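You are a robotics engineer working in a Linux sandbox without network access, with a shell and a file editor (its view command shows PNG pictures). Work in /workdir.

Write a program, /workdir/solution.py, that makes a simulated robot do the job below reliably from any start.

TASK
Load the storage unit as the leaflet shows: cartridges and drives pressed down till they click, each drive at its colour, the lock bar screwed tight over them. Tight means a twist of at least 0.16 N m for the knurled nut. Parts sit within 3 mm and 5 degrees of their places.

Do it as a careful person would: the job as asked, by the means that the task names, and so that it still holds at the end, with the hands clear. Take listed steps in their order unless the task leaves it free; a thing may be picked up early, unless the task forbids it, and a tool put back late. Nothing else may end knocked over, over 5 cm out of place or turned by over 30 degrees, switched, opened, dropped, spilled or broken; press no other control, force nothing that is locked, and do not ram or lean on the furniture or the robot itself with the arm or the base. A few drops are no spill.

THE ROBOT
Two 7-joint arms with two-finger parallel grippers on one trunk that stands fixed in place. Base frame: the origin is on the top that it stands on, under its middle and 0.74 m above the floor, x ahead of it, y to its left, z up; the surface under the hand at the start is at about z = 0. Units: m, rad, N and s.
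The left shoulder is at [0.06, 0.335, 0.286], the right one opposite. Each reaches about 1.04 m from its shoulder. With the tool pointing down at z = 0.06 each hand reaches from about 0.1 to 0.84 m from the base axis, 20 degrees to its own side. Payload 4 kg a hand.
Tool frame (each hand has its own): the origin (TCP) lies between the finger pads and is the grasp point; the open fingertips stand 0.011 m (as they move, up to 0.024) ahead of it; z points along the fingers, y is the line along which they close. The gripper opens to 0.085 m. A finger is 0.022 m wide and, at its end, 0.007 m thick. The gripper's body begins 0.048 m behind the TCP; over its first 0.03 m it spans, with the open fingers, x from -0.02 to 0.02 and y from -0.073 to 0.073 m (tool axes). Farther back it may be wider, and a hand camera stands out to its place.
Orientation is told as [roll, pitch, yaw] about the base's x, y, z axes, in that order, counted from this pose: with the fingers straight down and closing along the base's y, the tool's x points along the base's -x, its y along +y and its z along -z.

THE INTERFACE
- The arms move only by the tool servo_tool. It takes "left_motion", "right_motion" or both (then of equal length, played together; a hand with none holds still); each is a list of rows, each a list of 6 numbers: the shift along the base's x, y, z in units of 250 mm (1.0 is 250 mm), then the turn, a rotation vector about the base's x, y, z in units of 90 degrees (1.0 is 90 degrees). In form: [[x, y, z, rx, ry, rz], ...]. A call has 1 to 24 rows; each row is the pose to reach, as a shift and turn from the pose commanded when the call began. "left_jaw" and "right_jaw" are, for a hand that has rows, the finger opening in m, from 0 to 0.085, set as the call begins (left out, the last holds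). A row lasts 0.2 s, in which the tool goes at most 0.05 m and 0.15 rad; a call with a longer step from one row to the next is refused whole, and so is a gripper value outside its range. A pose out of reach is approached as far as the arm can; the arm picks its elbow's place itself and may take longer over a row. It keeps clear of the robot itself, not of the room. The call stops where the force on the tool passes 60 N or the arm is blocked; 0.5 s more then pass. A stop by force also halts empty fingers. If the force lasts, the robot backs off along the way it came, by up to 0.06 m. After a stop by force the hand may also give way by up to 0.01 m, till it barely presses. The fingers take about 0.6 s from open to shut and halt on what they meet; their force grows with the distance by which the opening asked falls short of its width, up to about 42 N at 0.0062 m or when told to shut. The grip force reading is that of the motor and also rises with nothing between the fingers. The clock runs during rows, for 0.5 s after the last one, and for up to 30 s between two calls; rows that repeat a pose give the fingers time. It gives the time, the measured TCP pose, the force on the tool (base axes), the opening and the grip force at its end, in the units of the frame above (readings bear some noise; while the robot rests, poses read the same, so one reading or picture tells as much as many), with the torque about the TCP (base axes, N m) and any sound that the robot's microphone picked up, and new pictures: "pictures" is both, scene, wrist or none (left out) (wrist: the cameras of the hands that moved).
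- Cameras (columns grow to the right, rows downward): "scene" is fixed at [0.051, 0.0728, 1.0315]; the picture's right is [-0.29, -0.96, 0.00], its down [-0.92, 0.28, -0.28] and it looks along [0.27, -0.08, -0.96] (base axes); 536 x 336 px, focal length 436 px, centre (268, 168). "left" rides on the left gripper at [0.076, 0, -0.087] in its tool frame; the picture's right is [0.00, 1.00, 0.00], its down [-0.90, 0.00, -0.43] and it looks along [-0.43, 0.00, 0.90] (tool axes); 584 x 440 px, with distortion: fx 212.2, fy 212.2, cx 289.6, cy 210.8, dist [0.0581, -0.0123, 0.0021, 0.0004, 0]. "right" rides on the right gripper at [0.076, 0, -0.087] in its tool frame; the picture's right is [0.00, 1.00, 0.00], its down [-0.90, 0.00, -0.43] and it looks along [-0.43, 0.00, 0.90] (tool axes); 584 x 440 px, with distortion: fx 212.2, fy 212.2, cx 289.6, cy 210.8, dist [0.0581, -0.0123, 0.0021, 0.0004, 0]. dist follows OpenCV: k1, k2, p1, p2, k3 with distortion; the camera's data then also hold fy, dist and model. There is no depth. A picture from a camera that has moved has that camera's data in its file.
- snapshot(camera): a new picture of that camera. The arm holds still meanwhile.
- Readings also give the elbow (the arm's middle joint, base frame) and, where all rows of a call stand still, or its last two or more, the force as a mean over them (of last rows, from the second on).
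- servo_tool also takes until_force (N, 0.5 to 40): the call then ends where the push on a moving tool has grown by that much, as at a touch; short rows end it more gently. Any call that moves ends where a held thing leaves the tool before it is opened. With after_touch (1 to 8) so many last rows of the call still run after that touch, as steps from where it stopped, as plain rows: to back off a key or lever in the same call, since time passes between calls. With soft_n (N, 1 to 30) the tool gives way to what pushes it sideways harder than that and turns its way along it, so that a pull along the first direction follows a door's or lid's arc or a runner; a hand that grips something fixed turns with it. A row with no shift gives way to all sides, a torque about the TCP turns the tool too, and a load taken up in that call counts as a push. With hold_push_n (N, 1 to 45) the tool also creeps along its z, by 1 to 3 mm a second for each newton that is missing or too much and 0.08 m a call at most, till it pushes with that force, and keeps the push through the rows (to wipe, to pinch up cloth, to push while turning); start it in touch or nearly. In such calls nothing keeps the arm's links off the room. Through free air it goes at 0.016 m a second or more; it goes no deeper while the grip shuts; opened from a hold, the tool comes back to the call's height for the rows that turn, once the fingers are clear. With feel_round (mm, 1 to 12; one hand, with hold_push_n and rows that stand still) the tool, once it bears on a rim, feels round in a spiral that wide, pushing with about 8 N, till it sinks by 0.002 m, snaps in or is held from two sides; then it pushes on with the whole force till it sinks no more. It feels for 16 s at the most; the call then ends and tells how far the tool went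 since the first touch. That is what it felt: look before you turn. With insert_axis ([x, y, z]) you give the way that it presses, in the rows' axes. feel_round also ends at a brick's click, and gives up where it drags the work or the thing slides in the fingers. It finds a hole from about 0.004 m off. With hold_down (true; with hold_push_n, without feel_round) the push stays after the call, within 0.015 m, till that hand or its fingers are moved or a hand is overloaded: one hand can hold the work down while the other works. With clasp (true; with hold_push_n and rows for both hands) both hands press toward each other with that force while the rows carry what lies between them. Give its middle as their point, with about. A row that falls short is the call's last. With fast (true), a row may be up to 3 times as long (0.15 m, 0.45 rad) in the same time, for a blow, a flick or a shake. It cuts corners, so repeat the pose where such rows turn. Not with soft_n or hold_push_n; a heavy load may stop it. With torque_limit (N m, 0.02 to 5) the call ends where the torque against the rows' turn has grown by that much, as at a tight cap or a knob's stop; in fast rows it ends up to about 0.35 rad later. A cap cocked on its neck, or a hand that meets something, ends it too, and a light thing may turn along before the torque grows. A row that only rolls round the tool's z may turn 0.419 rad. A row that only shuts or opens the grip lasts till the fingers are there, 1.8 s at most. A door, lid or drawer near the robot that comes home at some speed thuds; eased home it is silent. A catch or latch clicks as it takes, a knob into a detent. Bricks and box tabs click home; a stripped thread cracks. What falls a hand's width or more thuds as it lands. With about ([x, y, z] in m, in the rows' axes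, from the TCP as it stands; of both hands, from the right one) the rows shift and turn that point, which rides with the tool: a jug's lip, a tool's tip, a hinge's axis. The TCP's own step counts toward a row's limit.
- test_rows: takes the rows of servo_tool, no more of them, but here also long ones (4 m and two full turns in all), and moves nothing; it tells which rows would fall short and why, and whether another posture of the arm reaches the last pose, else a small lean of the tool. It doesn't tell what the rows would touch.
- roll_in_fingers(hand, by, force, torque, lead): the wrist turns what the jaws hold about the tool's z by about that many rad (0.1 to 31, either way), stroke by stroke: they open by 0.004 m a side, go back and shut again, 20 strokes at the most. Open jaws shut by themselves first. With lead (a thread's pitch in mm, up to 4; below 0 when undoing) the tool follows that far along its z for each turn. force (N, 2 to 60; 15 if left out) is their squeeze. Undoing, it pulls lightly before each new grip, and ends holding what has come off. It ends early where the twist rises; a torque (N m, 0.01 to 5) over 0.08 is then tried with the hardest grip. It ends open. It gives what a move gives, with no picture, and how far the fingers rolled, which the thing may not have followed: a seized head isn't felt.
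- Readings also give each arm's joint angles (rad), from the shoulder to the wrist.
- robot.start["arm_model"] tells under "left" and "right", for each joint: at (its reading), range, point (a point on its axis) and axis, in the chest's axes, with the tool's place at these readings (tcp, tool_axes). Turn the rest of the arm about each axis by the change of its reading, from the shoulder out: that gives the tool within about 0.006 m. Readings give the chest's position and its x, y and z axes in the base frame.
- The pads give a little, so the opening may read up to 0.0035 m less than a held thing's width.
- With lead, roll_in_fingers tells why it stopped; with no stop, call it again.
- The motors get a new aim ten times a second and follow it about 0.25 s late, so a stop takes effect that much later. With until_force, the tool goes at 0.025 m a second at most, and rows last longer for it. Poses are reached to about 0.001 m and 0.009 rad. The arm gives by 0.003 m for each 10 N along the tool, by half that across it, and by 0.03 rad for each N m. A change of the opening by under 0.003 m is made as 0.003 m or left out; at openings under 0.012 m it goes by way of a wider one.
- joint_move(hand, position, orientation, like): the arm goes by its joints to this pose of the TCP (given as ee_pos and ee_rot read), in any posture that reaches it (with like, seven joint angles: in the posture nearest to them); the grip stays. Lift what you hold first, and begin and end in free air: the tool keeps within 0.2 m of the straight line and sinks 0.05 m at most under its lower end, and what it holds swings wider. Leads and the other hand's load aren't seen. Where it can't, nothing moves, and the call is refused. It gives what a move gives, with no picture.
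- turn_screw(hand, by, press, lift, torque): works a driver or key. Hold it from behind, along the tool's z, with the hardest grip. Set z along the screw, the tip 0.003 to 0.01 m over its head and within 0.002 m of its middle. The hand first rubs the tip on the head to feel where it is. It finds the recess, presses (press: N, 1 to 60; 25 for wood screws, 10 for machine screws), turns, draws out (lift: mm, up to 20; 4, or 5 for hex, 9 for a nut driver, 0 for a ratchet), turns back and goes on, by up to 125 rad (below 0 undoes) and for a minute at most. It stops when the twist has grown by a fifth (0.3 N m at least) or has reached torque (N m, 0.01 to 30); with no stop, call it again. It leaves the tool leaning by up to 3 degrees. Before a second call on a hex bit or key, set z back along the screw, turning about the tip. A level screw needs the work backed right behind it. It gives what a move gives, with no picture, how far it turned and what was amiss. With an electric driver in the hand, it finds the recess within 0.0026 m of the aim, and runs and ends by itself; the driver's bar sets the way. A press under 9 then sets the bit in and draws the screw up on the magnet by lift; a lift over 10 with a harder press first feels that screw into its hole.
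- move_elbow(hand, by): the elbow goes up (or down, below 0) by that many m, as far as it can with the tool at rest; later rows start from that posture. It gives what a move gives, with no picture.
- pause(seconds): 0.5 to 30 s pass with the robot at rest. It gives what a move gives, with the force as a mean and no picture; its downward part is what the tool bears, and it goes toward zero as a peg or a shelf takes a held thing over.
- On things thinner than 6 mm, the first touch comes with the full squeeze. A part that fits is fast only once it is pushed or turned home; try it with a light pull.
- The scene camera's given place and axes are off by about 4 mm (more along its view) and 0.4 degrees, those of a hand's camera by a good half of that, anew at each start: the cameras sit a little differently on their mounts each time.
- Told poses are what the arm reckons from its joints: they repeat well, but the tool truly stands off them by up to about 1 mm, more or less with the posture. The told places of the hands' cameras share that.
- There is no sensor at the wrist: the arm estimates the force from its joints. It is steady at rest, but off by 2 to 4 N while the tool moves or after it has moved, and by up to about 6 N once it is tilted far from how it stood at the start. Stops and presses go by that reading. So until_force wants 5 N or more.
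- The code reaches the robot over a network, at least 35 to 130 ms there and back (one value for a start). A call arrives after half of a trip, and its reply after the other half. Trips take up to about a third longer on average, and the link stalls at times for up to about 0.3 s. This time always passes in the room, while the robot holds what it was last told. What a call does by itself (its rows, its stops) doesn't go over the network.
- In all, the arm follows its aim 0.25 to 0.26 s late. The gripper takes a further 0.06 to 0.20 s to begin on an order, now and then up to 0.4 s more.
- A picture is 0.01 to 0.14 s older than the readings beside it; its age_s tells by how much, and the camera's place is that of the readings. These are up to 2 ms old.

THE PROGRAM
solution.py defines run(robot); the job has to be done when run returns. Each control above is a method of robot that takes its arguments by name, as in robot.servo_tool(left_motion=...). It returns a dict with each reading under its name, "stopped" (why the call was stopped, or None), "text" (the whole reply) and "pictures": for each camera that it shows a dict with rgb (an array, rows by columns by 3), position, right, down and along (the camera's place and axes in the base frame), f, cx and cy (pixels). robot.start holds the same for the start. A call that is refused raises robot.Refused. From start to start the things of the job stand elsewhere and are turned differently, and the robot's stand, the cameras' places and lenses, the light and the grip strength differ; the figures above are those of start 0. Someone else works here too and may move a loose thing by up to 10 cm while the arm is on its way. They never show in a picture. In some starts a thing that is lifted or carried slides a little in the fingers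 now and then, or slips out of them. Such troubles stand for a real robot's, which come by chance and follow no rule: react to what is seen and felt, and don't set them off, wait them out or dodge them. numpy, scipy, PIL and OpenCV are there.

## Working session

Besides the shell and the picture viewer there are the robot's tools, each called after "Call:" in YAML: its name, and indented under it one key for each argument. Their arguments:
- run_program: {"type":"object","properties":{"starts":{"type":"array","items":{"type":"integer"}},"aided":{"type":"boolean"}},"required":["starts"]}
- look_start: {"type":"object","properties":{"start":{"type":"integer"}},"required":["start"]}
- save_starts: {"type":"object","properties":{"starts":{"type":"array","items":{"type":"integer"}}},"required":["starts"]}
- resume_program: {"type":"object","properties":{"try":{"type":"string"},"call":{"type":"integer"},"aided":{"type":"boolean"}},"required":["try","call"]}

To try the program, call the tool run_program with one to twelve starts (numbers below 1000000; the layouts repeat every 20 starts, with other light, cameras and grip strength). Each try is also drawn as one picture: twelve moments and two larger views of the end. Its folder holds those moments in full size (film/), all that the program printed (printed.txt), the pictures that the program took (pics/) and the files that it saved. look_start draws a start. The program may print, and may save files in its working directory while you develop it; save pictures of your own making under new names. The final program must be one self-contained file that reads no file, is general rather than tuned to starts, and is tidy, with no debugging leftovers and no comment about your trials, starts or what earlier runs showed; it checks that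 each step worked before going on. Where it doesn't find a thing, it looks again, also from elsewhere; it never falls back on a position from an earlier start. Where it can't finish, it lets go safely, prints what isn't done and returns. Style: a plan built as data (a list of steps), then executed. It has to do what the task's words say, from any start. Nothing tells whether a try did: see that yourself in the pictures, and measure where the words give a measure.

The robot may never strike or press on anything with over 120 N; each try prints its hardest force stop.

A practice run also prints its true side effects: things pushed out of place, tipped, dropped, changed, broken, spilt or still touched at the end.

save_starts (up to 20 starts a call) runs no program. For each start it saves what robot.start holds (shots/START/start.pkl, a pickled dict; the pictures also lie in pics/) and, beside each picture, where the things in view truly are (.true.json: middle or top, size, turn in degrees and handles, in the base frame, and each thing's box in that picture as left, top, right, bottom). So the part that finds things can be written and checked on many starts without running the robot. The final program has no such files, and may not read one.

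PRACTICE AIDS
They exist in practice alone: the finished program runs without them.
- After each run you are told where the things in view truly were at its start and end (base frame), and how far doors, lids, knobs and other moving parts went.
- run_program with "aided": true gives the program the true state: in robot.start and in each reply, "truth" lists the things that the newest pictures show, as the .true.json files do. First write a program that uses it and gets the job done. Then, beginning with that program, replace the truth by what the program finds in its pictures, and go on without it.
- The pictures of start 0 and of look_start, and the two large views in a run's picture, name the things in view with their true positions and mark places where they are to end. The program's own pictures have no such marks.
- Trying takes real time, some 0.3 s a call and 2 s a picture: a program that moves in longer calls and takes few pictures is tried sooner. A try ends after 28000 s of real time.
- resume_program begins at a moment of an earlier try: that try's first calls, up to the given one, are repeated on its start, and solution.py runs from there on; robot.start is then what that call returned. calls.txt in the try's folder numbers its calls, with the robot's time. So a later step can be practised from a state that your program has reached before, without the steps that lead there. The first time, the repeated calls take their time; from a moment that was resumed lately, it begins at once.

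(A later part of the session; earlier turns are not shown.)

```bash
cd /workdir && cat src/c_vision.py
```

```text
# ---------------------------------------------------------------- vision

class Camera:
    """A hand camera: its lens, and its place on the tool, which is measured on the case."""

    def __init__(self, picture, tool):
        told = pose(picture["position"], np.c_[picture["right"], picture["down"], picture["along"]])
        self.mount = inverse(tool) @ told
        self.mount[:3, :3] = Rotation.from_matrix(self.mount[:3, :3]).as_matrix()
        self.focal = np.array([picture["f"], picture.get("fy", picture["f"])])
        self.centre = np.array([picture["cx"], picture["cy"]]) - 0.5
        self.dist = np.array(picture.get("dist", np.zeros(5)), float)
        self.size = np.array(picture["rgb"].shape[1::-1])
        grid = np.stack(np.meshgrid(*[np.arange(0, n - 1, 2) + 0.5 for n in self.size]), -1)
        flat = cv2.undistortPoints(((grid - self.centre) / self.focal).reshape(-1, 1, 2), np.eye(3), self.dist)
        self.rays = unit(np.c_[flat[:, 0], np.ones(len(flat))]).reshape(*grid.shape[:2], 3)

    def project(self, points):
        depth = np.maximum(points[..., 2], 1e-3)
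        x, y = np.clip(points[..., 0] / depth, -2, 2), np.clip(points[..., 1] / depth, -2, 2)
        k1, k2, p1, p2, k3 = self.dist.tolist()
        r2 = x * x + y * y
        gain = 1 + r2 * (k1 + r2 * (k2 + r2 * k3))
        bent = np.stack([x * gain + 2 * p1 * x * y + p2 * (r2 + 2 * x * x),
                         y * gain + p1 * (r2 + 2 * y * y) + 2 * p2 * x * y], -1)
        return bent * self.focal + self.centre


def ramp(x, zero, one):
    return np.clip((x - zero) / (one - zero), 0, 1)


def memberships(rgb, board):
    """How well each pixel fits each of COLOURS (0 to 1), judged against the board's own colour."""
    r, g, b = np.moveaxis(np.log((rgb + 8) / (board + 8)), -1, 0)
    light, blue, red = (r + g + b) / 3, b - (r + g) / 2, r - g
    drab = ramp(np.abs(red + 0.03), 0.22, 0.13) * ramp(np.abs(blue - 0.1), 0.3, 0.2)
    neutral, black = drab * ramp(blue, 0.02, 0.06), drab * ramp(light, -0.8, -1.1)
    dark = np.maximum(black, neutral * ramp(light, -0.1, -0.3))
    found = {"dark": dark, "speck": dark,
             "grey": np.maximum(black, neutral * ramp(light, 0.3, 0.15)),
             "white": np.maximum(neutral * ramp(light, -0.9, -0.6), ramp(rgb.min(-1), 235, 250)),
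             "orange": ramp(red, 0.2, 0.35) * ramp(g - b, 0.1, 0.3),
             "red": ramp(red, 0.45, 0.7) * ramp(g - b, 0.3, 0.1),
             "yellow": ramp(blue, -0.35, -0.6) * ramp(np.abs(red), 0.35, 0.25),
             "green": ramp(red, -0.25, -0.45) * ramp(b - g, 0.0, -0.15) * ramp(light, -1.7, -1.35),
             "blue": ramp(red, -0.15, -0.3) * ramp(b - g, 0.25, 0.4)}
    return np.stack([found.get(colour, np.full(light.shape, 0.5)) for colour in COLOURS])


def grown(mask, pixels):
    return cv2.dilate(mask.astype(np.uint8), np.ones((2 * pixels + 1,) * 2, np.uint8)) > 0


class View:
    """A picture together with the pose of the hand that took it."""

    def __init__(self, camera, rgb, tool, opening):
        self.camera, self.tool, self.opening = camera, tool, opening
        self.rgb = np.asarray(rgb, np.float32)
        self.hand = (gripper_shape(opening), tool)

    @property
    def eye(self):
        return self.tool @ self.camera.mount

    def project(self, points):
        return self.camera.project(apply(inverse(self.eye), points))

    def sample(self, pixels):
        pixels = pixels.astype(np.float32)
        return cv2.remap(self.rgb, pixels[..., 0], pixels[..., 1], cv2.INTER_CUBIC, borderMode=cv2.BORDER_REPLICATE)

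    def expected(self, things):
        """Distance and colour of the known things behind each pixel, at half size."""
        rays = self.camera.rays.reshape(-1, 3) @ self.eye[:3, :3].T
        depth, colour = np.full(len(rays), 9.0), np.zeros(len(rays), int)
        for shape, T in things + [self.hand]:
            origin, local = apply(inverse(T), self.eye[:3, 3]), rays @ T[:3, :3]
            hit = np.flatnonzero(ray_depth(origin, local, shape.low, shape.high) < depth)
            for low, high, name in shape.solids:
                d = ray_depth(origin, local[hit], low - MM, high + MM)
                nearer = d < depth[hit]
                depth[hit[nearer]], colour[hit[nearer]] = d[nearer], COLOURS.index(name)
        size = self.camera.rays.shape[:2]
        return depth.reshape(size), colour.reshape(size)

    def board_colour(self, small, on_board):
        """The colour of the board; if its place isn't known yet, that of the most beige of the bright pixels."""
        if on_board.sum() > 200:
            return np.median(small[on_board], axis=0)
        bright = small[small.mean(-1) > np.percentile(small.mean(-1), 55)]
        blueness = bright[:, 2] / (bright[:, :2].mean(1) + 1)
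        return np.median(bright[blueness < np.percentile(blueness, 35)], axis=0)

    def colours(self, things):
        """Per colour a map of what speaks for (+1) or against (-1) a new thing of it, and the depth."""
        depth, behind = self.expected(things)
        small = cv2.resize(self.rgb, depth.shape[::-1], interpolation=cv2.INTER_AREA)
        on_board, on_table = behind == COLOURS.index("board"), behind == COLOURS.index("table")
        maps = 2 * memberships(small, self.board_colour(small, on_board)) - 1
        light = small.mean(-1) + 8
        stands_out = ramp(np.abs(np.log(light / cv2.medianBlur(light.clip(0, 255).astype(np.uint8), 61))), 0.12, 0.3)
        filled = cv2.morphologyEx(light, cv2.MORPH_CLOSE, cv2.getStructuringElement(cv2.MORPH_ELLIPSE, (21, 21)))
        for i, name in enumerate(COLOURS):
            unsure = grown(behind == i, 1) | grown(behind == 0, 3)
            if name in ("dark", "speck", "grey"):
                unsure |= grown(~(on_board | on_table), 1)
            if name == "white":
                unsure |= grown(~(on_board | on_table | (behind == COLOURS.index("dark"))), 1)
            if name in ("grey", "white"):
                maps[i] = np.where(grown(on_table, 1), np.minimum(maps[i], stands_out), maps[i])
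            if name == "speck":
                maps[i] = np.minimum(maps[i], ramp(filled / light, 1.3, 1.8))
            maps[i] = cv2.GaussianBlur(np.where(unsure, np.minimum(maps[i], 0), maps[i]), (0, 0), 0.7)
        return maps.astype(np.float32), depth

    def edge_points(self, shape, T, things):
        """The points and tangents of the edges that this picture should show."""
        eye = apply(inverse(T), self.eye[:3, 3])
        edges = shape.edges
        sight = unit(eye - edges[:, :3])
        facing = np.sort([(edges[:, 6:9] * sight).sum(1), (edges[:, 9:12] * sight).sum(1)], axis=0)
        edges = edges[(facing[1] > 0.04) & ((facing[0] < 0) | (facing[0] > 0.1))]
        for foot, top, radius, solid in shape.cylinders:
            towards = (eye - foot) * (1, 1, 0)
            if np.linalg.norm(towards) > 1.5 * radius:
                for s in (1, -1):
                    out = turn(EZ, s * np.degrees(np.arccos(radius / np.linalg.norm(towards)))) @ unit(towards)
                    line = np.linspace(foot, top, 7)[1:-1] + radius * out
                    edges = np.vstack([edges, np.c_[line, np.tile([*EZ, *out, *out, solid], (5, 1))]])
        seen = np.ones(len(edges), bool)
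        for i, (low, high, _) in enumerate(shape.solids):
            seen &= (edges[:, 12] == i) | (ray_depth(edges[:, :3], eye - edges[:, :3], low + MM / 4, high - MM / 4) > 1)
        points, tangents = apply(T, edges[seen, :3]), edges[seen, 3:6] @ T[:3, :3].T
        pixels = self.project(points)
        seen = ((pixels > 6) & (pixels < self.camera.size - 6)).all(1)
        clear = points + 3 * MM * unit(self.eye[:3, 3] - points)
        for other, at in things + [self.hand]:
            start, eye = apply(inverse(at), clear), apply(inverse(at), self.eye[:3, 3])
            if (ray_depth(start, eye - start, other.low - MM, other.high + MM) < 1).any():
                for low, high, _ in other.solids:
                    seen &= ray_depth(start, eye - start, low - MM / 2, high + MM / 2) > 1
        return points[seen], tangents[seen]

    def edge_offsets(self, points, tangents, reach):
        """For each edge point: its normal in the picture, the way to the edge along it, and its contrast."""
        pixels = self.project(points)
        along = unit(self.project(points + MM * tangents) - pixels)
        normals = along[:, ::-1] * (-1, 1)
        steps = np.arange(-reach - 1, reach + 1.01, 0.25)
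        line = pixels[:, None] + steps[:, None] * normals[:, None]
        profile = sum(self.sample(line + k * along[:, None]) for k in (-1, 0, 1)) / 3
        slope, steps = np.linalg.norm(profile[:, 4:] - profile[:, :-4], axis=2), steps[3:-3]
        before, here, after = slope[:, :-2], slope[:, 1:-1], slope[:, 2:]
        peaks = (here >= before) & (here > after)
        best = (peaks * np.sqrt(here) * np.exp(-0.5 * (steps / (0.7 * reach)) ** 2)).argmax(1)
        before, here, after, peak = (v[np.arange(len(points)), best] for v in (before, here, after, peaks))
        offsets = steps[best] + np.clip(0.125 * (before - after) / (before - 2 * here + after - 1e-6), -0.2, 0.2)
        return normals, offsets, here * peak


FREE = np.array([8 * MM] * 3 + [0.15] * 3)
UPRIGHT = np.array([8 * MM] * 3 + [1e-5, 1e-5, 0.15])
RESTING = np.array([8 * MM, 8 * MM, 1e-5, 1e-5, 1e-5, 0.15])


def fit(views, shape, T, things, slack, axes=np.eye(3), reaches=(4, 3, 2, 1.5, 1.5), calibrate=False):
    """Moves a pose till the thing's edges lie on the pictures' edges.

    `slack` is how far it may be off along and about `axes`. With `calibrate` the camera's
    place on the tool is fitted too. Gives the pose and the share of edges that were found.
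    """
    frame = np.kron(np.eye(2), axes)
    stiffness = np.diag(1 / np.r_[slack, [4 * MM] * 3, [0.01] * 3 if calibrate else [1.0] * 3] ** 2)
    moved, support = np.zeros(12), 0.0
    for reach in reaches:
        rows, offsets, contrasts, about = [], [], [], apply(T, shape.middle)
        for view in views:
            points, tangents = view.edge_points(shape, T, things)
            if len(points):
                normals, offset, contrast = view.edge_offsets(points, tangents, reach)
                pixels = view.project(points)
                pull = np.stack([((view.project(points + 1e-5 * e) - pixels) * normals).sum(1) / 1e-5
                                 for e in np.eye(3)], 1)
                on_thing = np.c_[pull, np.cross(points - about, pull)] @ frame
                on_eye = -np.c_[pull, np.cross(points - view.eye[:3, 3], pull)] @ np.kron(np.eye(2), view.tool[:3, :3])
                rows.append(np.c_[on_thing, on_eye * calibrate])
                offsets.append(offset)
                contrasts.append(contrast)
        if sum(map(len, rows)) < 15:
            return T, 0.0
        rows, offsets, contrasts = np.vstack(rows), np.concatenate(offsets), np.concatenate(contrasts)
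        trust, step = ramp(contrasts, 5, 25), np.zeros(12)
        for _ in range(4):
            weights = trust / (1 + ((offsets - rows @ step) / (0.3 * reach)) ** 2)
            step = np.linalg.solve(rows.T * weights @ rows + stiffness, rows.T * weights @ offsets - stiffness @ moved)
        moved += step
        T = twisted(T, frame @ step[:6], about)
        if calibrate:
            camera = views[0].camera
            camera.mount = twisted(camera.mount, step[6:], camera.mount[:3, 3])
        support = np.mean((contrasts > 8) & (np.abs(offsets - rows @ step) < 0.9))
    return T, support


class Colouring:
    """Scores poses of a thing by how much of its colours they cover in some pictures."""

    def __init__(self, views, shape, things):
        self.shape = shape
        self.seen = [(view, *view.colours(things)) for view in views]
        self.skin = shape.skin[shape.skin[:, 7] > 0].astype(np.float32)

    def __call__(self, poses):
        skin, total = self.skin, np.zeros(len(poses))
        for view, maps, depth in self.seen:
            for i in range(0, len(poses), 2000):
                local = (inverse(view.eye) @ poses[i:i + 2000]).astype(np.float32)
                axes = local[:, :3, :3].transpose(0, 2, 1)
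                points = skin[:, :3] @ axes + local[:, None, :3, 3]
                distance = np.sqrt((points * points).sum(-1))
                facing = np.maximum(0, -(points * (skin[:, 3:6] @ axes)).sum(-1) / distance)
                u, v = np.moveaxis(np.floor((view.camera.project(points) + 0.5) / 2).astype(int), -1, 0)
                inside = (u >= 0) & (v >= 0) & (u < depth.shape[1]) & (v < depth.shape[0]) & (points[..., 2] > 0.02)
                u, v = u * inside, v * inside
                shown = inside & (distance < depth[v, u] + 6 * MM)
                total[i:i + 2000] += (maps[skin[:, 7].astype(int), v, u] * facing * shown) @ skin[:, 6]
        return total / (skin[:, 6].sum() / 4 * len(self.seen))

    def likely(self, spots, count):
        """Those of the spots around which the pictures show most of the thing's colours."""
        total = np.zeros(len(spots))
        for view, maps, depth in self.seen:
            areas = np.bincount(self.skin[:, 7].astype(int), self.skin[:, 6], len(COLOURS))
            blur = np.ptp(self.shape.corners(), axis=0).mean() * 100
            both = np.tensordot(areas > 0, np.maximum(maps, 0), 1)
            both = cv2.GaussianBlur(both, (0, 0), blur) - 0.7 * cv2.GaussianBlur(both, (0, 0), 2.5 * blur)
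            u, v = (view.project(spots).T / 2).astype(int)
            inside = (u >= 0) & (v >= 0) & (u < depth.shape[1]) & (v < depth.shape[0])
            total += both[v * inside, u * inside] * inside
        return spots[np.argsort(-total)[:count]]

    def climb(self, T, slack, rng, rounds=7, count=250):
        """A random search around a pose, in ever smaller steps."""
        for scale in 0.7 ** np.arange(rounds):
            twists = rng.normal(size=(count, 6)) * slack * scale * (rng.random((count, 6)) < 0.6)
            twists[0] = 0
            R = Rotation.from_rotvec(twists[:, 3:]).as_matrix() @ T[:3, :3]
            poses = np.tile(np.eye(4), (count, 1, 1))
            poses[:, :3, :3], poses[:, :3, 3] = R, apply(T, self.shape.middle) + twists[:, :3] - R @ self.shape.middle
            scores = self(poses)
            T = poses[scores.argmax()]
        return T, scores.max()


Sighting = namedtuple("Sighting", "pose support flat")
LEAST_SUPPORT = 0.5


def lowest(shape, T):
    return apply(T, shape.hull())[:, 2].min()


def settled(shape, T, things):
    """The nearest pose that rests flat on what is under it, or None if T clearly leans or hovers."""
    up = T[2, :3]
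    axis = np.eye(3)[np.abs(up).argmax()] * np.sign(up[np.abs(up).argmax()])
    if shape.round and abs(up[2]) < 0.7:
        axis = unit(up * (1, 1, 0))
    if angle(up, axis) > (25 if shape.round else 12):
        return None
    R = swing(T[:3, :3] @ axis, EZ) @ T[:3, :3]
    T = pose(apply(T, shape.middle) - R @ shape.middle, R)
    foot = lowest(shape, T)
    levels = np.unique(floor_under(apply(T, shape.hull()), things).round(4))
    level = levels[np.abs(levels - foot).argmin()]
    return shifted(T, (level - foot) * EZ) if abs(level - foot) < 10 * MM else None


def refine(views, shape, T, things):
    """The edge fit of a loose thing. It is taken to rest flat unless leaning fits clearly better."""
    free, support = fit(views, shape, T, things, FREE)
    sightings = [Sighting(free, support, False)]
    for start in (T, free):
        flat = settled(shape, start, things)
        if flat is not None:
            sightings.append(Sighting(*fit(views, shape, flat, things, RESTING), True))
    possible = [s for s in sightings if clearance(shape.hull(), s.pose, things)[0] > -3 * MM]
    return max(possible, key=lambda s: s.support + 0.15 * s.flat, default=Sighting(T, 0.0, False))


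def search(views, shape, things, spots):
    """Looks for a loose thing above the given spots of floor. Gives its pose, or None."""
    colouring, rng = Colouring(views, shape, things), np.random.default_rng(0)
    batches = []
    for rest in shape.rests:
        height = -lowest(shape, pose(-rest @ shape.middle, rest))
        middles = colouring.likely(spots + height * EZ, 150)
        for yaw in np.arange(0, 360 if abs(rest[2, 2]) < 0.5 else 1 if shape.round else 180, 15):
            batch = np.tile(pose(axes=turn(EZ, yaw) @ rest), (len(middles), 1, 1))
            batch[:, :3, 3] = middles - batch[0, :3, :3] @ shape.middle
            batches.append(batch)
    poses = np.concatenate(batches)
    starts, found = [], []
    for T in poses[np.argsort(-colouring(poses))[:600]]:
        if len(starts) < 8 and all(differ(shape, T, other, 0.015, 30) for other in starts):
            starts.append(T)
    for T in starts:
        flat, flat_score = colouring.climb(T, RESTING, rng)
        leaning, leaning_score = colouring.climb(flat, FREE * (0.7, 0.7, 0.7, 2, 2, 1), rng, rounds=9)
        for start in [flat] + [leaning] * int(leaning_score > flat_score + 0.01):
            sighting = refine(views, shape, start, things)
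            colour = colouring(sighting.pose[None])[0]
            if sighting.support > LEAST_SUPPORT and colour > 0.1:
                upright = shape.round and lean(sighting.pose) < 60
                found.append((colour + sighting.support + 0.15 * sighting.flat + 0.1 * upright, sighting.pose))
                if sighting.flat and sighting.support > 0.85 and colour > 0.3 and (upright or not shape.round):
                    return sighting.pose
    return max(found, key=lambda f: f[0], default=(0, None))[1]


def differ(shape, A, B, distance, degrees):
    A = shape.like(A, B)
    return np.linalg.norm(apply(A, shape.middle) - apply(B, shape.middle)) > distance or apart(A, B)[1] > degrees


def fit_case(views, T, things, slack=RESTING):
    """The edge fit of the case, also begun a little aside, since its bays look alike."""
    best = fit(views, SHAPES["case"], T, things, slack, reaches=(5, 4, 3, 2, 1.5))
    for _ in range(3):
        if best[1] > 0.85:
            break
        starts = [shifted(best[0], (x * MM, y * MM, 0)) for x in (-9, 0, 9) for y in (-24, -12, 0, 12, 24)]
        found = max((fit(views, SHAPES["case"], start, things, slack, reaches=(6, 4, 3, 2, 1.5)) for start in starts),
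                    key=lambda f: f[1])
        if found[1] < best[1] + 0.01:
            break
        best = found
    return best


def find_case(views):
    """The case as the large dark block with bays in its top. Gives its pose and edge support."""
    colouring = Colouring(views, SHAPES["case"], [(SHAPES[name], np.eye(4)) for name in ("table", "trunk")])
    grid = itertools.product(np.arange(0.18, 0.56, 0.02), np.arange(-0.36, 0.3, 0.02), range(-40, 41, 10))
    poses = np.array([pose((x, y, 0), turn(EZ, yaw)) for x, y, yaw in grid])
    T, _ = colouring.climb(poses[colouring(poses).argmax()], RESTING, np.random.default_rng(0))
    return fit_case(views, T, [], UPRIGHT)


def calibrate(views, T, things):
    """Measures where the camera sits on the tool, from views of the case with the hand turned differently."""
    singly = [fit_case([view], T, things, UPRIGHT)[0] for view in views]
    rows = np.vstack([np.c_[np.eye(2), -view.tool[:2, :2]] for view in views])
    solution = np.linalg.lstsq(rows, np.concatenate([S[:2, 3] for S in singly]), rcond=None)[0]
    camera = views[0].camera
    camera.mount = shifted(camera.mount, (*solution[2:], np.mean([S[2, 3] for S in singly])))
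    return fit(views, SHAPES["case"], pose((*solution[:2], 0), singly[0][:3, :3]), things, RESTING,
               reaches=(3, 3, 2, 2, 1.5, 1.5), calibrate=True)


def read_labels(view, case, things):
    """The colours of the drive bays' labels on the case's front, in the order of DRIVE_BAYS; None if unclear."""
    depth, behind = view.expected(things)
    small = cv2.resize(view.rgb, depth.shape[::-1], interpolation=cv2.INTER_AREA)
    patches = np.array([[(-52, y + dy, z) for dy in (-4, 0, 4) for z in (72, 75)] for y in DRIVE_BAYS]) * MM
    board = view.board_colour(small, behind == COLOURS.index("board"))
    votes = memberships(view.sample(view.project(apply(case, patches))).clip(0), board).mean(-1)
    votes = votes[[COLOURS.index(colour) for colour in DRIVES]]
    order = [DRIVES[i] for i in votes.argmax(0)]
    return order if votes.max(0).min() > 0.3 and len(set(order)) == len(DRIVES) else None
```

```bash
cd /workdir && cat src/d_arm.py src/e_grips.py
```

```text
# ---------------------------------------------------------------- arms

TRAVEL = 0.30               # a height at which an empty hand is clear of everything on the table
JOINT_MARGINS = np.array([0.5, 0.2, 0.5, 0.04, 0.4, 0.08, 0.2])
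LINK_RADIUS = 0.06


def raised(T, height=TRAVEL):
    return shifted(T, max(0, height - T[2, 3]) * EZ)


class Joints:
    """An arm's kinematics, to tell beforehand from which posture it can follow a path."""

    def __init__(self, start, side):
        model = start["arm_model"][side]
        self.chest = pose(start["chest position"], np.transpose(start["chest axes"]))
        self.at, self.points, self.axes = (np.array(model[key]) for key in ("at", "point", "axis"))
        self.low, self.high = np.transpose(model["range"])
        self.home = pose(model["tcp"], Rotation.from_matrix(np.transpose(model["tool_axes"])).as_matrix())
        self.shoulder = apply(self.chest, self.points[1])
        self.wrist = apply(inverse(self.home), self.points[5])
        bends = (self.high[3] - JOINT_MARGINS[3], self.low[3] + 0.3)
        self.span = [np.linalg.norm(self.forward(np.eye(7)[3] * bend)[2][5] - self.shoulder) for bend in bends]

    def spans(self, tool):
        """Tells whether the wrist is neither too near to the shoulder nor too far from it."""
        return self.span[0] < np.linalg.norm(apply(tool, self.wrist) - self.shoulder) < self.span[1]

    def forward(self, q):
        """The tool's pose, its Jacobian and the joints' places."""
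        R, p = self.chest[:3, :3], self.chest[:3, 3]
        points, axes = np.zeros((2, 7, 3))
        for i in range(7):
            points[i], axes[i] = R @ self.points[i] + p, R @ self.axes[i]
            R = R @ rotation(self.axes[i] * (q[i] - self.at[i]))
            p = points[i] - R @ self.points[i]
        tool = pose(p, R) @ self.home
        return tool, np.hstack([np.cross(axes, tool[:3, 3] - points), axes]).T, points

    def solve(self, target, q, rounds):
        """Joint angles near q that reach a pose, and the joints' places; None if there are none."""
        for _ in range(rounds):
            tool, J, points = self.forward(q)
            error = np.r_[target[:3, 3] - tool[:3, 3], rotation_between(tool, target)]
            if np.abs(error).max() < 0.004:
                return q, points
            step = J.T @ np.linalg.solve(J @ J.T + 1e-4 * np.eye(6), error)
            q = q + step / max(1, np.abs(step).max() / 0.4)
        return None, None

    def spare(self, path, q, room):
        """How far the joints stay from their limits along a path; below 0 if the arm can't follow it."""
        least, links = 0.3, []
        for T in path:
            q, points = self.solve(T, q, 6)
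            least = -1 if q is None else min(least, (np.minimum(q - self.low, self.high - q) - JOINT_MARGINS).min())
            if least < 0:
                return least
            links.append(points[3:])
        return least if clearance(np.vstack(links), np.eye(4), room, 0.1)[0] > LINK_RADIUS else -1

    def posture(self, poses, room):
        """The joint angles for the first pose from which the others are reached best, or None."""
        path, inward = poses[:1] + path_through(poses, 0.05, 0.2), self.axes[0, 2]
        x, y, _ = poses[0][:3, 3] - self.shoulder
        bearing, yaw = inward * np.arctan2(y, x), inward * np.radians(heading(poses[0] @ pose(axes=DOWN)))
        best, most = None, 0
        for swivel in (0, 0.6, -0.6, 1.2, -1.2):
            seed = np.array([bearing + 0.6 * swivel, 0.4, 0.8 * swivel, 1.7, 0, 1.1, np.pi - bearing + yaw])
            q, _ = self.solve(poses[0], seed, 40)
            if q is not None:
                q = (q + np.pi) % (2 * np.pi) - np.pi
                spare = self.spare(path, q, room)
                if spare > most:
                    best, most = q, spare
                if most > 0.15:
                    break
        return best


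class Arm:
    """One arm with its gripper and camera."""

    def __init__(self, robot, side):
        self.robot, self.side, self.sign = robot, side, 1 if side == "left" else -1
        self.joints = Joints(robot.start, side)
        self.rest = tool_down((0.38, self.sign * 0.40, 0.36), self.sign * 60)
        self.sounds = ""
        self.note(robot.start)
        self.camera = Camera(robot.start["pictures"][side], self.tool)

    def note(self, reply):
        axes = Rotation.from_euler("xyz", reply[self.side + "_ee_rot"]).as_matrix()
        self.tool = pose(reply[self.side + "_ee_pos"], axes @ DOWN)
        self.gap = min(reply[self.side + "_finger_gap"], FULL_OPENING)
        self.sounds += str(reply.get("heard", ""))
        return reply

    def call(self, control, **arguments):
        try:
            return self.note(control(**arguments))
        except self.robot.Refused as refusal:
            raise Trouble(f"the robot refused: {refusal}") from refusal

    def rows(self, poses):
        steps = [np.r_[(T[:3, 3] - self.tool[:3, 3]) / 0.25, rotation_between(self.tool, T) / (np.pi / 2)] for T in poses]
        return {self.side + "_motion": np.array(steps).tolist()}

    def servo(self, poses, jaw=None, **options):
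        if jaw is not None:
            options[self.side + "_jaw"] = float(np.clip(jaw, 0, FULL_OPENING))
        return self.call(self.robot.servo_tool, **self.rows(poses), **options)

    def move(self, target, step, **options):
        """Goes straight to a pose. Tells whether something stopped the hand on the way."""
        path = path_through([self.tool, target], step, 3.2 * step)
        return any(self.servo(path[i:i + 20], **options)["stopped"] for i in range(0, len(path), 20))

    def go(self, target, step=0.04, jaw=None):
        if self.move(target, step, jaw=jaw) or apart(self.tool, target)[0] > 5 * MM:
            raise Trouble(f"the {self.side} hand was stopped on its way")

    def settle(self, target, jaw=None):
        """Goes to a nearby pose as exactly as the arm can."""
        for _ in range(3):
            self.go(target, 0.02, jaw)
            distance, degrees = apart(self.tool, target)
            if distance < 0.4 * MM and degrees < 0.3:
                return

    def touch(self, target, force):
        """Goes slowly till the push has grown by `force`. Tells whether it has."""
        return self.move(target, 5 * MM, until_force=force)

    def jaw(self, opening):
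        self.servo([self.tool], opening)

    def look(self, jaw=None):
        reply = self.servo([self.tool], jaw, pictures="wrist")
        return View(self.camera, reply["pictures"][self.side]["rgb"], self.tool, self.gap)

    def rise(self):
        if self.tool[2, 3] < TRAVEL - 5 * MM:
            self.go(raised(self.tool))

    def can_follow(self, poses):
        return self.side + " hand would fall short" not in self.robot.test_rows(**self.rows(poses))

    def swing_to(self, poses, posture):
        """Goes by the joints to the first pose. Tells whether the robot agrees that it can follow the others."""
        self.rise()
        orientation = Rotation.from_matrix(poses[0][:3, :3] @ DOWN).as_euler("xyz")
        try:
            reply = self.note(self.robot.joint_move(hand=self.side, position=poses[0][:3, 3].tolist(),
                                                    orientation=orientation.tolist(), like=posture.tolist()))
            return not reply["stopped"] and self.can_follow(poses)
        except self.robot.Refused as refusal:
            log('refused', refusal)
            return False

    def park(self, room):
        if apart(self.tool, self.rest)[0] > 0.02 and not self.swing_to([self.rest], self.joints.posture([self.rest], room)):
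            self.go(self.rest)
# ---------------------------------------------------------------- grips

Grip = namedtuple("Grip", "tool width opening merit kind")    # the tool's pose is in the part's frame
PAD = np.array([(x, 0, -z) for x in range(-10, 11, 2) for z in range(1, 38, 2)]) * MM
FIRM_AREA = 400 * MM * MM
LEAST_ROOM = 1.5 * MM
MOST_LEAN = 62              # of the tool, degrees


def with_room(grips, T, things):
    """The grips that fit between the things when their part is at T; more room adds to their merit."""
    fitting = []
    for (opening, width), group in itertools.groupby(sorted(grips, key=lambda g: (g.opening, g.width)),
                                                     key=lambda g: (g.opening, g.width)):
        group = list(group)
        rooms = clearance(gripper_points(opening, width), T @ np.array([g.tool for g in group]), things, 6 * MM)
        fitting += [g._replace(merit=g.merit + 0.3 * min(room / (3 * MM), 1) + 0.1 * room / (6 * MM))
                    for g, room in zip(group, rooms) if room > LEAST_ROOM]
    return sorted(fitting, key=lambda g: -g.merit)


def grips_on(shape, T, straight):
    """Grips from above on a part at T. Straight ones lie along the part's own middle line."""
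    grips = []
    for index, (frame, size, bonus) in enumerate(shape.pinches):
        width, (half_side, _, half_height) = size[1], size / 2
        if abs((T @ frame)[2, 1]) > 0.6 or (straight and frame[2, 2] < 0.9):
            continue
        for pitch in [0] if straight else range(-165, 181, 15):
            axes = turn(EY, pitch) @ DOWN
            tilt = 180 - lean(T @ frame @ pose(axes=axes))
            if tilt > MOST_LEAN or (T @ frame)[2, :3] @ axes[:, 0] < -0.3 and not straight:
                continue
            sides = [0] if straight else np.linspace(-half_side, half_side, 5 + 2 * int(half_side / (12 * MM)))
            heights = np.arange(-half_height - 2 * MM, half_height, 1 * MM if straight else min(4 * MM, half_height / 3))
            for side, height in itertools.product(sides, heights):
                pad = apply(pose((side, 0, height), axes), PAD)
                touching = pad[(np.abs(pad) <= size / 2).all(1)]
                area = len(touching) * 4 * MM * MM
                if area < 0.3 * min(FIRM_AREA, size[0] * size[2]):
                    continue
                lever = np.linalg.norm(apply(frame, touching.mean(0)) - shape.middle)
                merit = bonus + np.sqrt(min(area / FIRM_AREA, 1)) - 2 * lever - tilt / 400
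                tool = frame @ pose((side, 0, height), axes) @ pose(-fingertip(width) * EZ)
                for spare in (14 * MM, 8 * MM):
                    grips.append(Grip(tool, width, min(width + spare, FULL_OPENING), merit, (index, pitch)))
    return with_room(grips, np.eye(4), [(shape, np.eye(4))])
```

```bash
cd /workdir && cat src/f_bench.py src/g_moves.py
```

```text
# ---------------------------------------------------------------- the bench

LOOK_HEIGHT = 0.22
CASE_SLACK = np.array([8 * MM, 8 * MM, 0.3 * MM, 1e-5, 1e-5, 0.15])
ALONG_Z = np.array([0.3 * MM, 0.3 * MM, 8 * MM, 0.005, 0.005, 0.002])
ZONES = [(0, -0.25), (0, 0.25), (-0.14, 0), (0.1, 0), (0, -0.5), (0, 0.48), (-0.16, -0.22), (-0.16, 0.22)]


def facing(point, yaw, height=LOOK_HEIGHT):
    """The pose, fingers down, from which the hand's camera has a point in the middle of its picture."""
    ahead = 0.475 * (height + 0.087 - point[2]) - 0.076
    return tool_down(np.r_[point[:2], height] - turn(EZ, yaw) @ (ahead, 0, 0), yaw)


class Bench:
    """What is known to stand where, and the looking that keeps that knowledge true."""

    def __init__(self, robot):
        self.arms = [Arm(robot, "right"), Arm(robot, "left")]
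        self.fixed = {"table": np.eye(4), "trunk": np.eye(4)}
        self.case = None
        self.loose = {}     # poses in the base frame
        self.fitted = {}    # poses in the case's frame
        self.lost = {}      # where a part that has gone missing was last

    def things(self, *but):
        poses = {**self.fixed, "case": self.case, **self.loose, **{n: self.case @ T for n, T in self.fitted.items()}}
        return [(SHAPES[name], T) for name, T in poses.items() if name not in but and T is not None]

    def room(self):
        return [(SHAPES[name], T) for name, T in self.fixed.items() if name in ("walls", "leaflet", "table")]

    def middle(self, name):
        return apply(self.loose[name], SHAPES[name].middle)

    def nearest_arms(self, point):
        return sorted(self.arms, key=lambda arm: np.linalg.norm(arm.joints.shoulder - point))

    def enter(self, arm, poses):
        """Brings a hand to the first of some poses so that it can follow the others. Tells whether it could."""
        posture = arm.joints.posture(poses, self.room())
        if posture is None:
            return False
        for other in self.arms:
            if other is not arm:
                other.park(self.room())
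        return arm.swing_to(poses, posture)

    def look_from(self, arm, poses):
        """Pictures from those of the poses that are free and in reach."""
        views = []
        for T in poses:
            free = clearance(gripper_points(FULL_OPENING, 0), T, self.things())[0] >= 0.01
            if free and self.enter(arm, [raised(T), T]):
                arm.go(T, jaw=FULL_OPENING)
                views.append(arm.look())
        return views

    def look_around(self, point, arms=None):
        """Pictures of a place from three sides."""
        for arm in arms or self.nearest_arms(point):
            views = self.look_from(arm, [facing(point, arm.sign * yaw) for yaw in (0, 90, 175)])
            if len(views) > 1:
                return views
        return []

    # the case

    def find_case(self, arm):
        """Looks for the case from high up. Gives the picture that shows it."""
        for y in (-0.05, -0.2, 0.1):
            for view in self.look_from(arm, [facing(np.array([0.45, y, 0]), 0, 0.31)]):
                case, support = find_case([view])
                log('find_case', case[:3, 3], heading(case), support)
                if support > LEAST_SUPPORT:
                    self.case = pose(case[:3, 3] * (1, 1, 0), case[:3, :3])
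                    return view
        raise Trouble("the case can't be found")

    def look_at_case(self, arms=None):
        return self.look_around(apply(self.case, CASE_TOP * EZ), arms)

    def survey_case(self):
        """Finds the case and the board, and measures each hand's camera on the case. Gives the pictures."""
        seen = []
        for arm in self.arms:
            first = self.find_case(arm)
            self.place_board(seen + [first])
            views = self.look_at_case([arm])
            self.case, support = calibrate(views + [first], self.case, [])
            log('calibrated', arm.side, self.case[:3, 3], heading(self.case), support, len(views), arm.camera.mount[:3, 3])
            if support < 0.7 or not views:
                raise Trouble(f"the {arm.side} hand's pictures of the case don't agree")
            seen += views
        self.place_board(seen)
        return seen

    def place_board(self, views):
        starts = [pose(self.case[:3, 3] * (1, 1, 0) + x * EX) for x in np.arange(-0.1, 0.101, 0.02)]
        board, support = max((fit(views, SHAPES["board"], T, [(SHAPES["case"], self.case)], RESTING, reaches=(8, 5, 3, 2))
                              for T in starts), key=lambda f: f[1])
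        log('board', board[:3, 3], heading(board), support)
        self.fixed.update(board=board, nests=board, walls=board, leaflet=board @ LEAFLET_ON_BOARD)

    def bay_colours(self):
        """Reads the labels on the case's front."""
        for arm, ahead in itertools.product(self.arms, (-0.04, -0.06)):
            for view in self.look_from(arm, [self.case @ tool_down((ahead, 0, 0.2), 0)]):
                self.track_case([view])
                order = read_labels(view, self.case, self.things())
                if order:
                    return order
        raise Trouble("the colours of the bays can't be read")

    def track_case(self, views):
        """Fits the case anew, since it stands loose on the board."""
        case, support = fit(views, SHAPES["case"], self.case, self.things("case"), CASE_SLACK)
        if support < 0.7:
            case, support = fit_case(views, self.case, self.things("case"), CASE_SLACK)
        log('case', (case[:3, 3] - self.case[:3, 3]) * 1e3, case[2, 3] * 1e3, heading(case), support)
        if support < LEAST_SUPPORT:
            raise Trouble("the case isn't where it was")
        self.case = case

    def regain_case(self):
        """Fresh pictures of the case, which is searched for if it has been moved."""
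        try:
            views = self.look_at_case()
            self.track_case(views)
        except Trouble:
            self.find_case(self.arms[0])
            views = self.look_at_case()
            self.track_case(views)
        return views

    def height_in_place(self, name, place, views):
        """How far above its place in the case a part stands; None if it isn't there."""
        shape, things, goal = SHAPES[name], self.things(name), self.case @ place
        T, support = max((fit(views, shape, shifted(goal, lift * MM * EZ), things, ALONG_Z, reaches=(3, 2, 1.5, 1.5))
                          for lift in (0, 5, 10, 15)), key=lambda f: f[1])
        log('in place', name, (T[:3, 3] - goal[:3, 3]) * 1e3, apart(T, goal)[1], support)
        there = support > LEAST_SUPPORT and np.linalg.norm((T - goal)[:2, 3]) < 3 * MM and apart(T, goal)[1] < 8
        return T[2, 3] - goal[2, 3] if there else None

    # the loose parts

    def zones(self):
        return [apply(self.fixed["board"], (x, y, 0)) for x, y in ZONES]

    def search(self, name, views, point, radius):
        """Searches some pictures for a part around a place. Tells whether it was found."""
        self.loose.pop(name, None)
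        self.lost[name] = point
        grid = np.arange(-radius, radius, 7 * MM)
        spots = np.stack(np.meshgrid(point[0] + grid, point[1] + grid, [0.0]), -1).reshape(-1, 3)
        spots[:, 2] = floor_under(spots, self.things())
        spots = spots[(spots[:, 2] < 0.16) & (spots[:, 0] > 0)]
        T = search(views, SHAPES[name], self.things(), spots) if views else None
        if T is not None:
            self.loose[name] = T
        log('search', name, None if T is None else (self.middle(name), lean(T)))
        return T is not None

    def survey_parts(self, case_views):
        """Looks for every part where parts of its kind are laid out."""
        right, left, front = self.zones()[:3]
        for point, names in ((right, ("power", "fan", "bar")), (left, DRIVES), (front, ("nut 1", "nut 2"))):
            views = case_views if point is front else self.look_around(point)
            for name in names:
                self.search(name, views, point, 0.4)
            self.refresh(views, names)

    def look_for(self, name):
        """Looks for a missing part where it was last, and then everywhere else."""
        last = self.lost[name] * (1, 1, 0)
        for point in [last] + sorted(self.zones(), key=lambda zone: np.linalg.norm(zone - last)):
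            views = self.look_around(point)
            if self.search(name, views, point, 0.3):
                return self.refresh(views, self.near(point))
        self.lost[name] = last
        raise Trouble(f"the {name} can't be found")

    def near(self, point):
        return [name for name in self.loose if np.linalg.norm((self.middle(name) - point)[:2]) < 0.17]

    def refresh(self, views, names):
        """Fits loose parts anew; one that the last picture of it doesn't bear out is searched for."""
        for name in filter(self.loose.__contains__, names):
            shape, T, things = SHAPES[name], self.loose[name], self.things(name)
            shown = [view for view in views if len(view.edge_points(shape, T, things)[0]) > 0.15 * len(shape.edges)]
            if shown:
                sighting = refine(shown, shape, T, things)
                latest = fit(shown[-1:], shape, sighting.pose, things, FREE / 20, reaches=(2, 1.5))[1]
                log('refresh', name, len(shown), (apply(sighting.pose, shape.middle) - self.middle(name)) * 1e3, lean(sighting.pose), sighting.support, latest, sighting.flat)
                if min(sighting.support, latest) > LEAST_SUPPORT:
                    self.loose[name] = shape.like(sighting.pose, T)
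                else:
                    self.search(name, shown[-1:], self.middle(name), 0.15)

    def free_spots(self, name, point):
        """A few places on the board with much room around them, nearer ones first."""
        grid = np.array(list(itertools.product(np.arange(-0.12, 0.121, 0.02), np.arange(-0.38, 0.381, 0.02), [BOARD_TOP])))
        spots = [pose(spot) for spot in apply(self.fixed["board"], grid)
                 if spot[0] > 0.2 and all(np.linalg.norm((spot - arm.joints.shoulder)[:2]) > 0.29 for arm in self.arms)]
        room = clearance(8 * MM * EZ[None], spots, self.things(name, "table", "board"), 0.085)
        spots, chosen = np.array(spots)[:, :3, 3], []
        for spot in spots[np.argsort(0.08 * np.linalg.norm(spots - point, axis=1) - room)]:
            if len(chosen) < 4 and all(np.linalg.norm(spot - other) > 0.07 for other in chosen):
                chosen.append(spot)
        return chosen
# ---------------------------------------------------------------- choosing a move

Move = namedtuple("Move", "arm grip goal poses direct")
CARRY_ROOM = 12 * MM
UPRIGHT_MERIT = 0.45
CROSSING = 0.2              # how far a hand may go over to the other side


def strain(arm, tool):
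    """A rough cost of a pose for an arm: 0 in front of its shoulder with the camera toward the other arm."""
    if arm.sign * tool[1, 3] < -CROSSING or not (arm.joints.spans(tool) and arm.joints.spans(raised(tool))):
        return np.inf
    easy = tool_down(arm.joints.shoulder + 0.3 * EX, arm.sign * 90)
    return 0.5 * np.linalg.norm((tool - easy)[:2, 3]) + apart(tool, easy)[1] / 1000


def best_of_each_kind(grips):
    return list({grip.kind: grip for grip in reversed(grips)}.values())


def route(shape, grip, start, end, things):
    """Tool poses that lift a part, carry it as low as is clear and lower it; None if the way is barred."""
    hand = gripper_points(grip.opening, grip.width)
    if any(clearance(hand, path_through([raised(T), T], 0.015, 1)[:-1], things).min() < 0 for T in (start, end)):
        return None
    load = np.vstack([hand, apply(inverse(grip.tool), shape.hull())])
    for height in np.arange(max(start[2, 3], end[2, 3]) + 0.03, 0.42, 0.02):
        lifted, over = raised(start, height), raised(end, height)
        if clearance(load, [lifted] + path_through([lifted, over], 0.012, 0.1), things, 2 * CARRY_ROOM).min() > CARRY_ROOM:
            return [start, lifted, over, end]
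    return None


def restings(shape, grips):
    """The ways to put a part down on the table with these grips: merit, grip and pose, but for its yaw."""
    for index, group in itertools.groupby(sorted(grips, key=lambda g: g.kind), key=lambda g: g.kind[0]):
        group = list(group)
        for quarter in range(4):
            T = pose(axes=turn(EY, 90 * quarter) @ shape.pinches[index][0][:3, :3].T)
            T = shifted(T, -lowest(shape, T) * EZ)
            if shape.round or any(abs(T[2, :3] @ rest[2]) > 0.9 for rest in shape.rests):
                steep = [grip for grip in group if 180 - lean(T @ grip.tool) <= MOST_LEAN]
                for grip in best_of_each_kind(with_room(steep, T, [(SHAPES["table"], np.eye(4))])):
                    yield grip.merit + UPRIGHT_MERIT * T[2, 2], grip, T


def set_downs(bench, arm, name, grip, resting, spots):
    """Poses in which a part so held can be put on the spots."""
    shape, things = SHAPES[name], bench.things(name)
    for spot in spots:
        goals = [pose(axes=turn(EZ, yaw)) @ resting for yaw in range(0, 360, 30)]
        goals = [shifted(T, spot - apply(T, shape.middle) * (1, 1, 0)) for T in goals]
        strains = np.array([strain(arm, T @ grip.tool) for T in goals])
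        goals = np.array(goals)[np.argsort(strains)[:min(7, np.isfinite(strains).sum())]]
        hand_room = clearance(gripper_points(grip.opening, grip.width), goals @ grip.tool, things)
        part_room = clearance(shape.hull(), goals, bench.things(name, "board", "table"))
        yield from goals[(hand_room > LEAST_ROOM) & (part_room > 8 * MM)][:3]


def direct_ways(bench, name, place, straight):
    """Arm, grip and goal for taking a part to its place in one go, best first."""
    shape, T, things, goal = SHAPES[name], bench.loose[name], bench.things(name), bench.case @ place
    grips = [grip for grip in grips_on(shape, T, straight) if -0.01 < grip.tool[2, 0] < 0.75 and grip.tool[2, 2] < 0]
    grips = best_of_each_kind(with_room(with_room(grips, T, things), goal, things))
    ways = [(strain(arm, T @ grip.tool) + 2 * strain(arm, goal @ flip @ grip.tool) - grip.merit, arm, grip, goal @ flip)
            for arm in bench.arms for grip in grips for flip in shape.flips if flip[2, 2] > 0]
    return [way[1:] for way in sorted(ways, key=lambda w: w[0])[:40] if way[0] < np.inf]


def roundabout_ways(bench, name):
    """Arm, grip and goal for standing a part up, or for bringing it to where it can be taken better."""
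    shape, T = SHAPES[name], bench.loose[name]
    spots = bench.free_spots(name, bench.middle(name))
    grips = with_room(grips_on(shape, T, False), T, bench.things(name))
    ways = [(strain(arm, T @ grip.tool) - merit, arm, grip, resting)
            for merit, grip, resting in restings(shape, grips) for arm in bench.arms]
    for cost, arm, grip, resting in sorted(ways, key=lambda w: w[0])[:80]:
        if cost < np.inf and arm.joints.posture([raised(T @ grip.tool), T @ grip.tool], bench.room()) is not None:
            for goal in set_downs(bench, arm, name, grip, resting, spots):
                yield arm, grip, goal


def moves(bench, name, place):
    """The moves that bring a loose part on, best first."""
    shape = SHAPES[name]
    T = bench.loose[name] = max((bench.loose[name] @ flip for flip in shape.flips), key=lambda F: round(F[2, 2], 3))
    for manner in ("straight", "aslant", "roundabout"):
        direct = manner != "roundabout"
        for arm, grip, goal in direct_ways(bench, name, place, manner == "straight") if direct else roundabout_ways(bench, name):
            poses = route(shape, grip, T @ grip.tool, goal @ grip.tool, bench.things(name))
            if poses:
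                yield Move(arm, grip, goal, [raised(poses[1]), *poses, raised(poses[-1])], direct)
```

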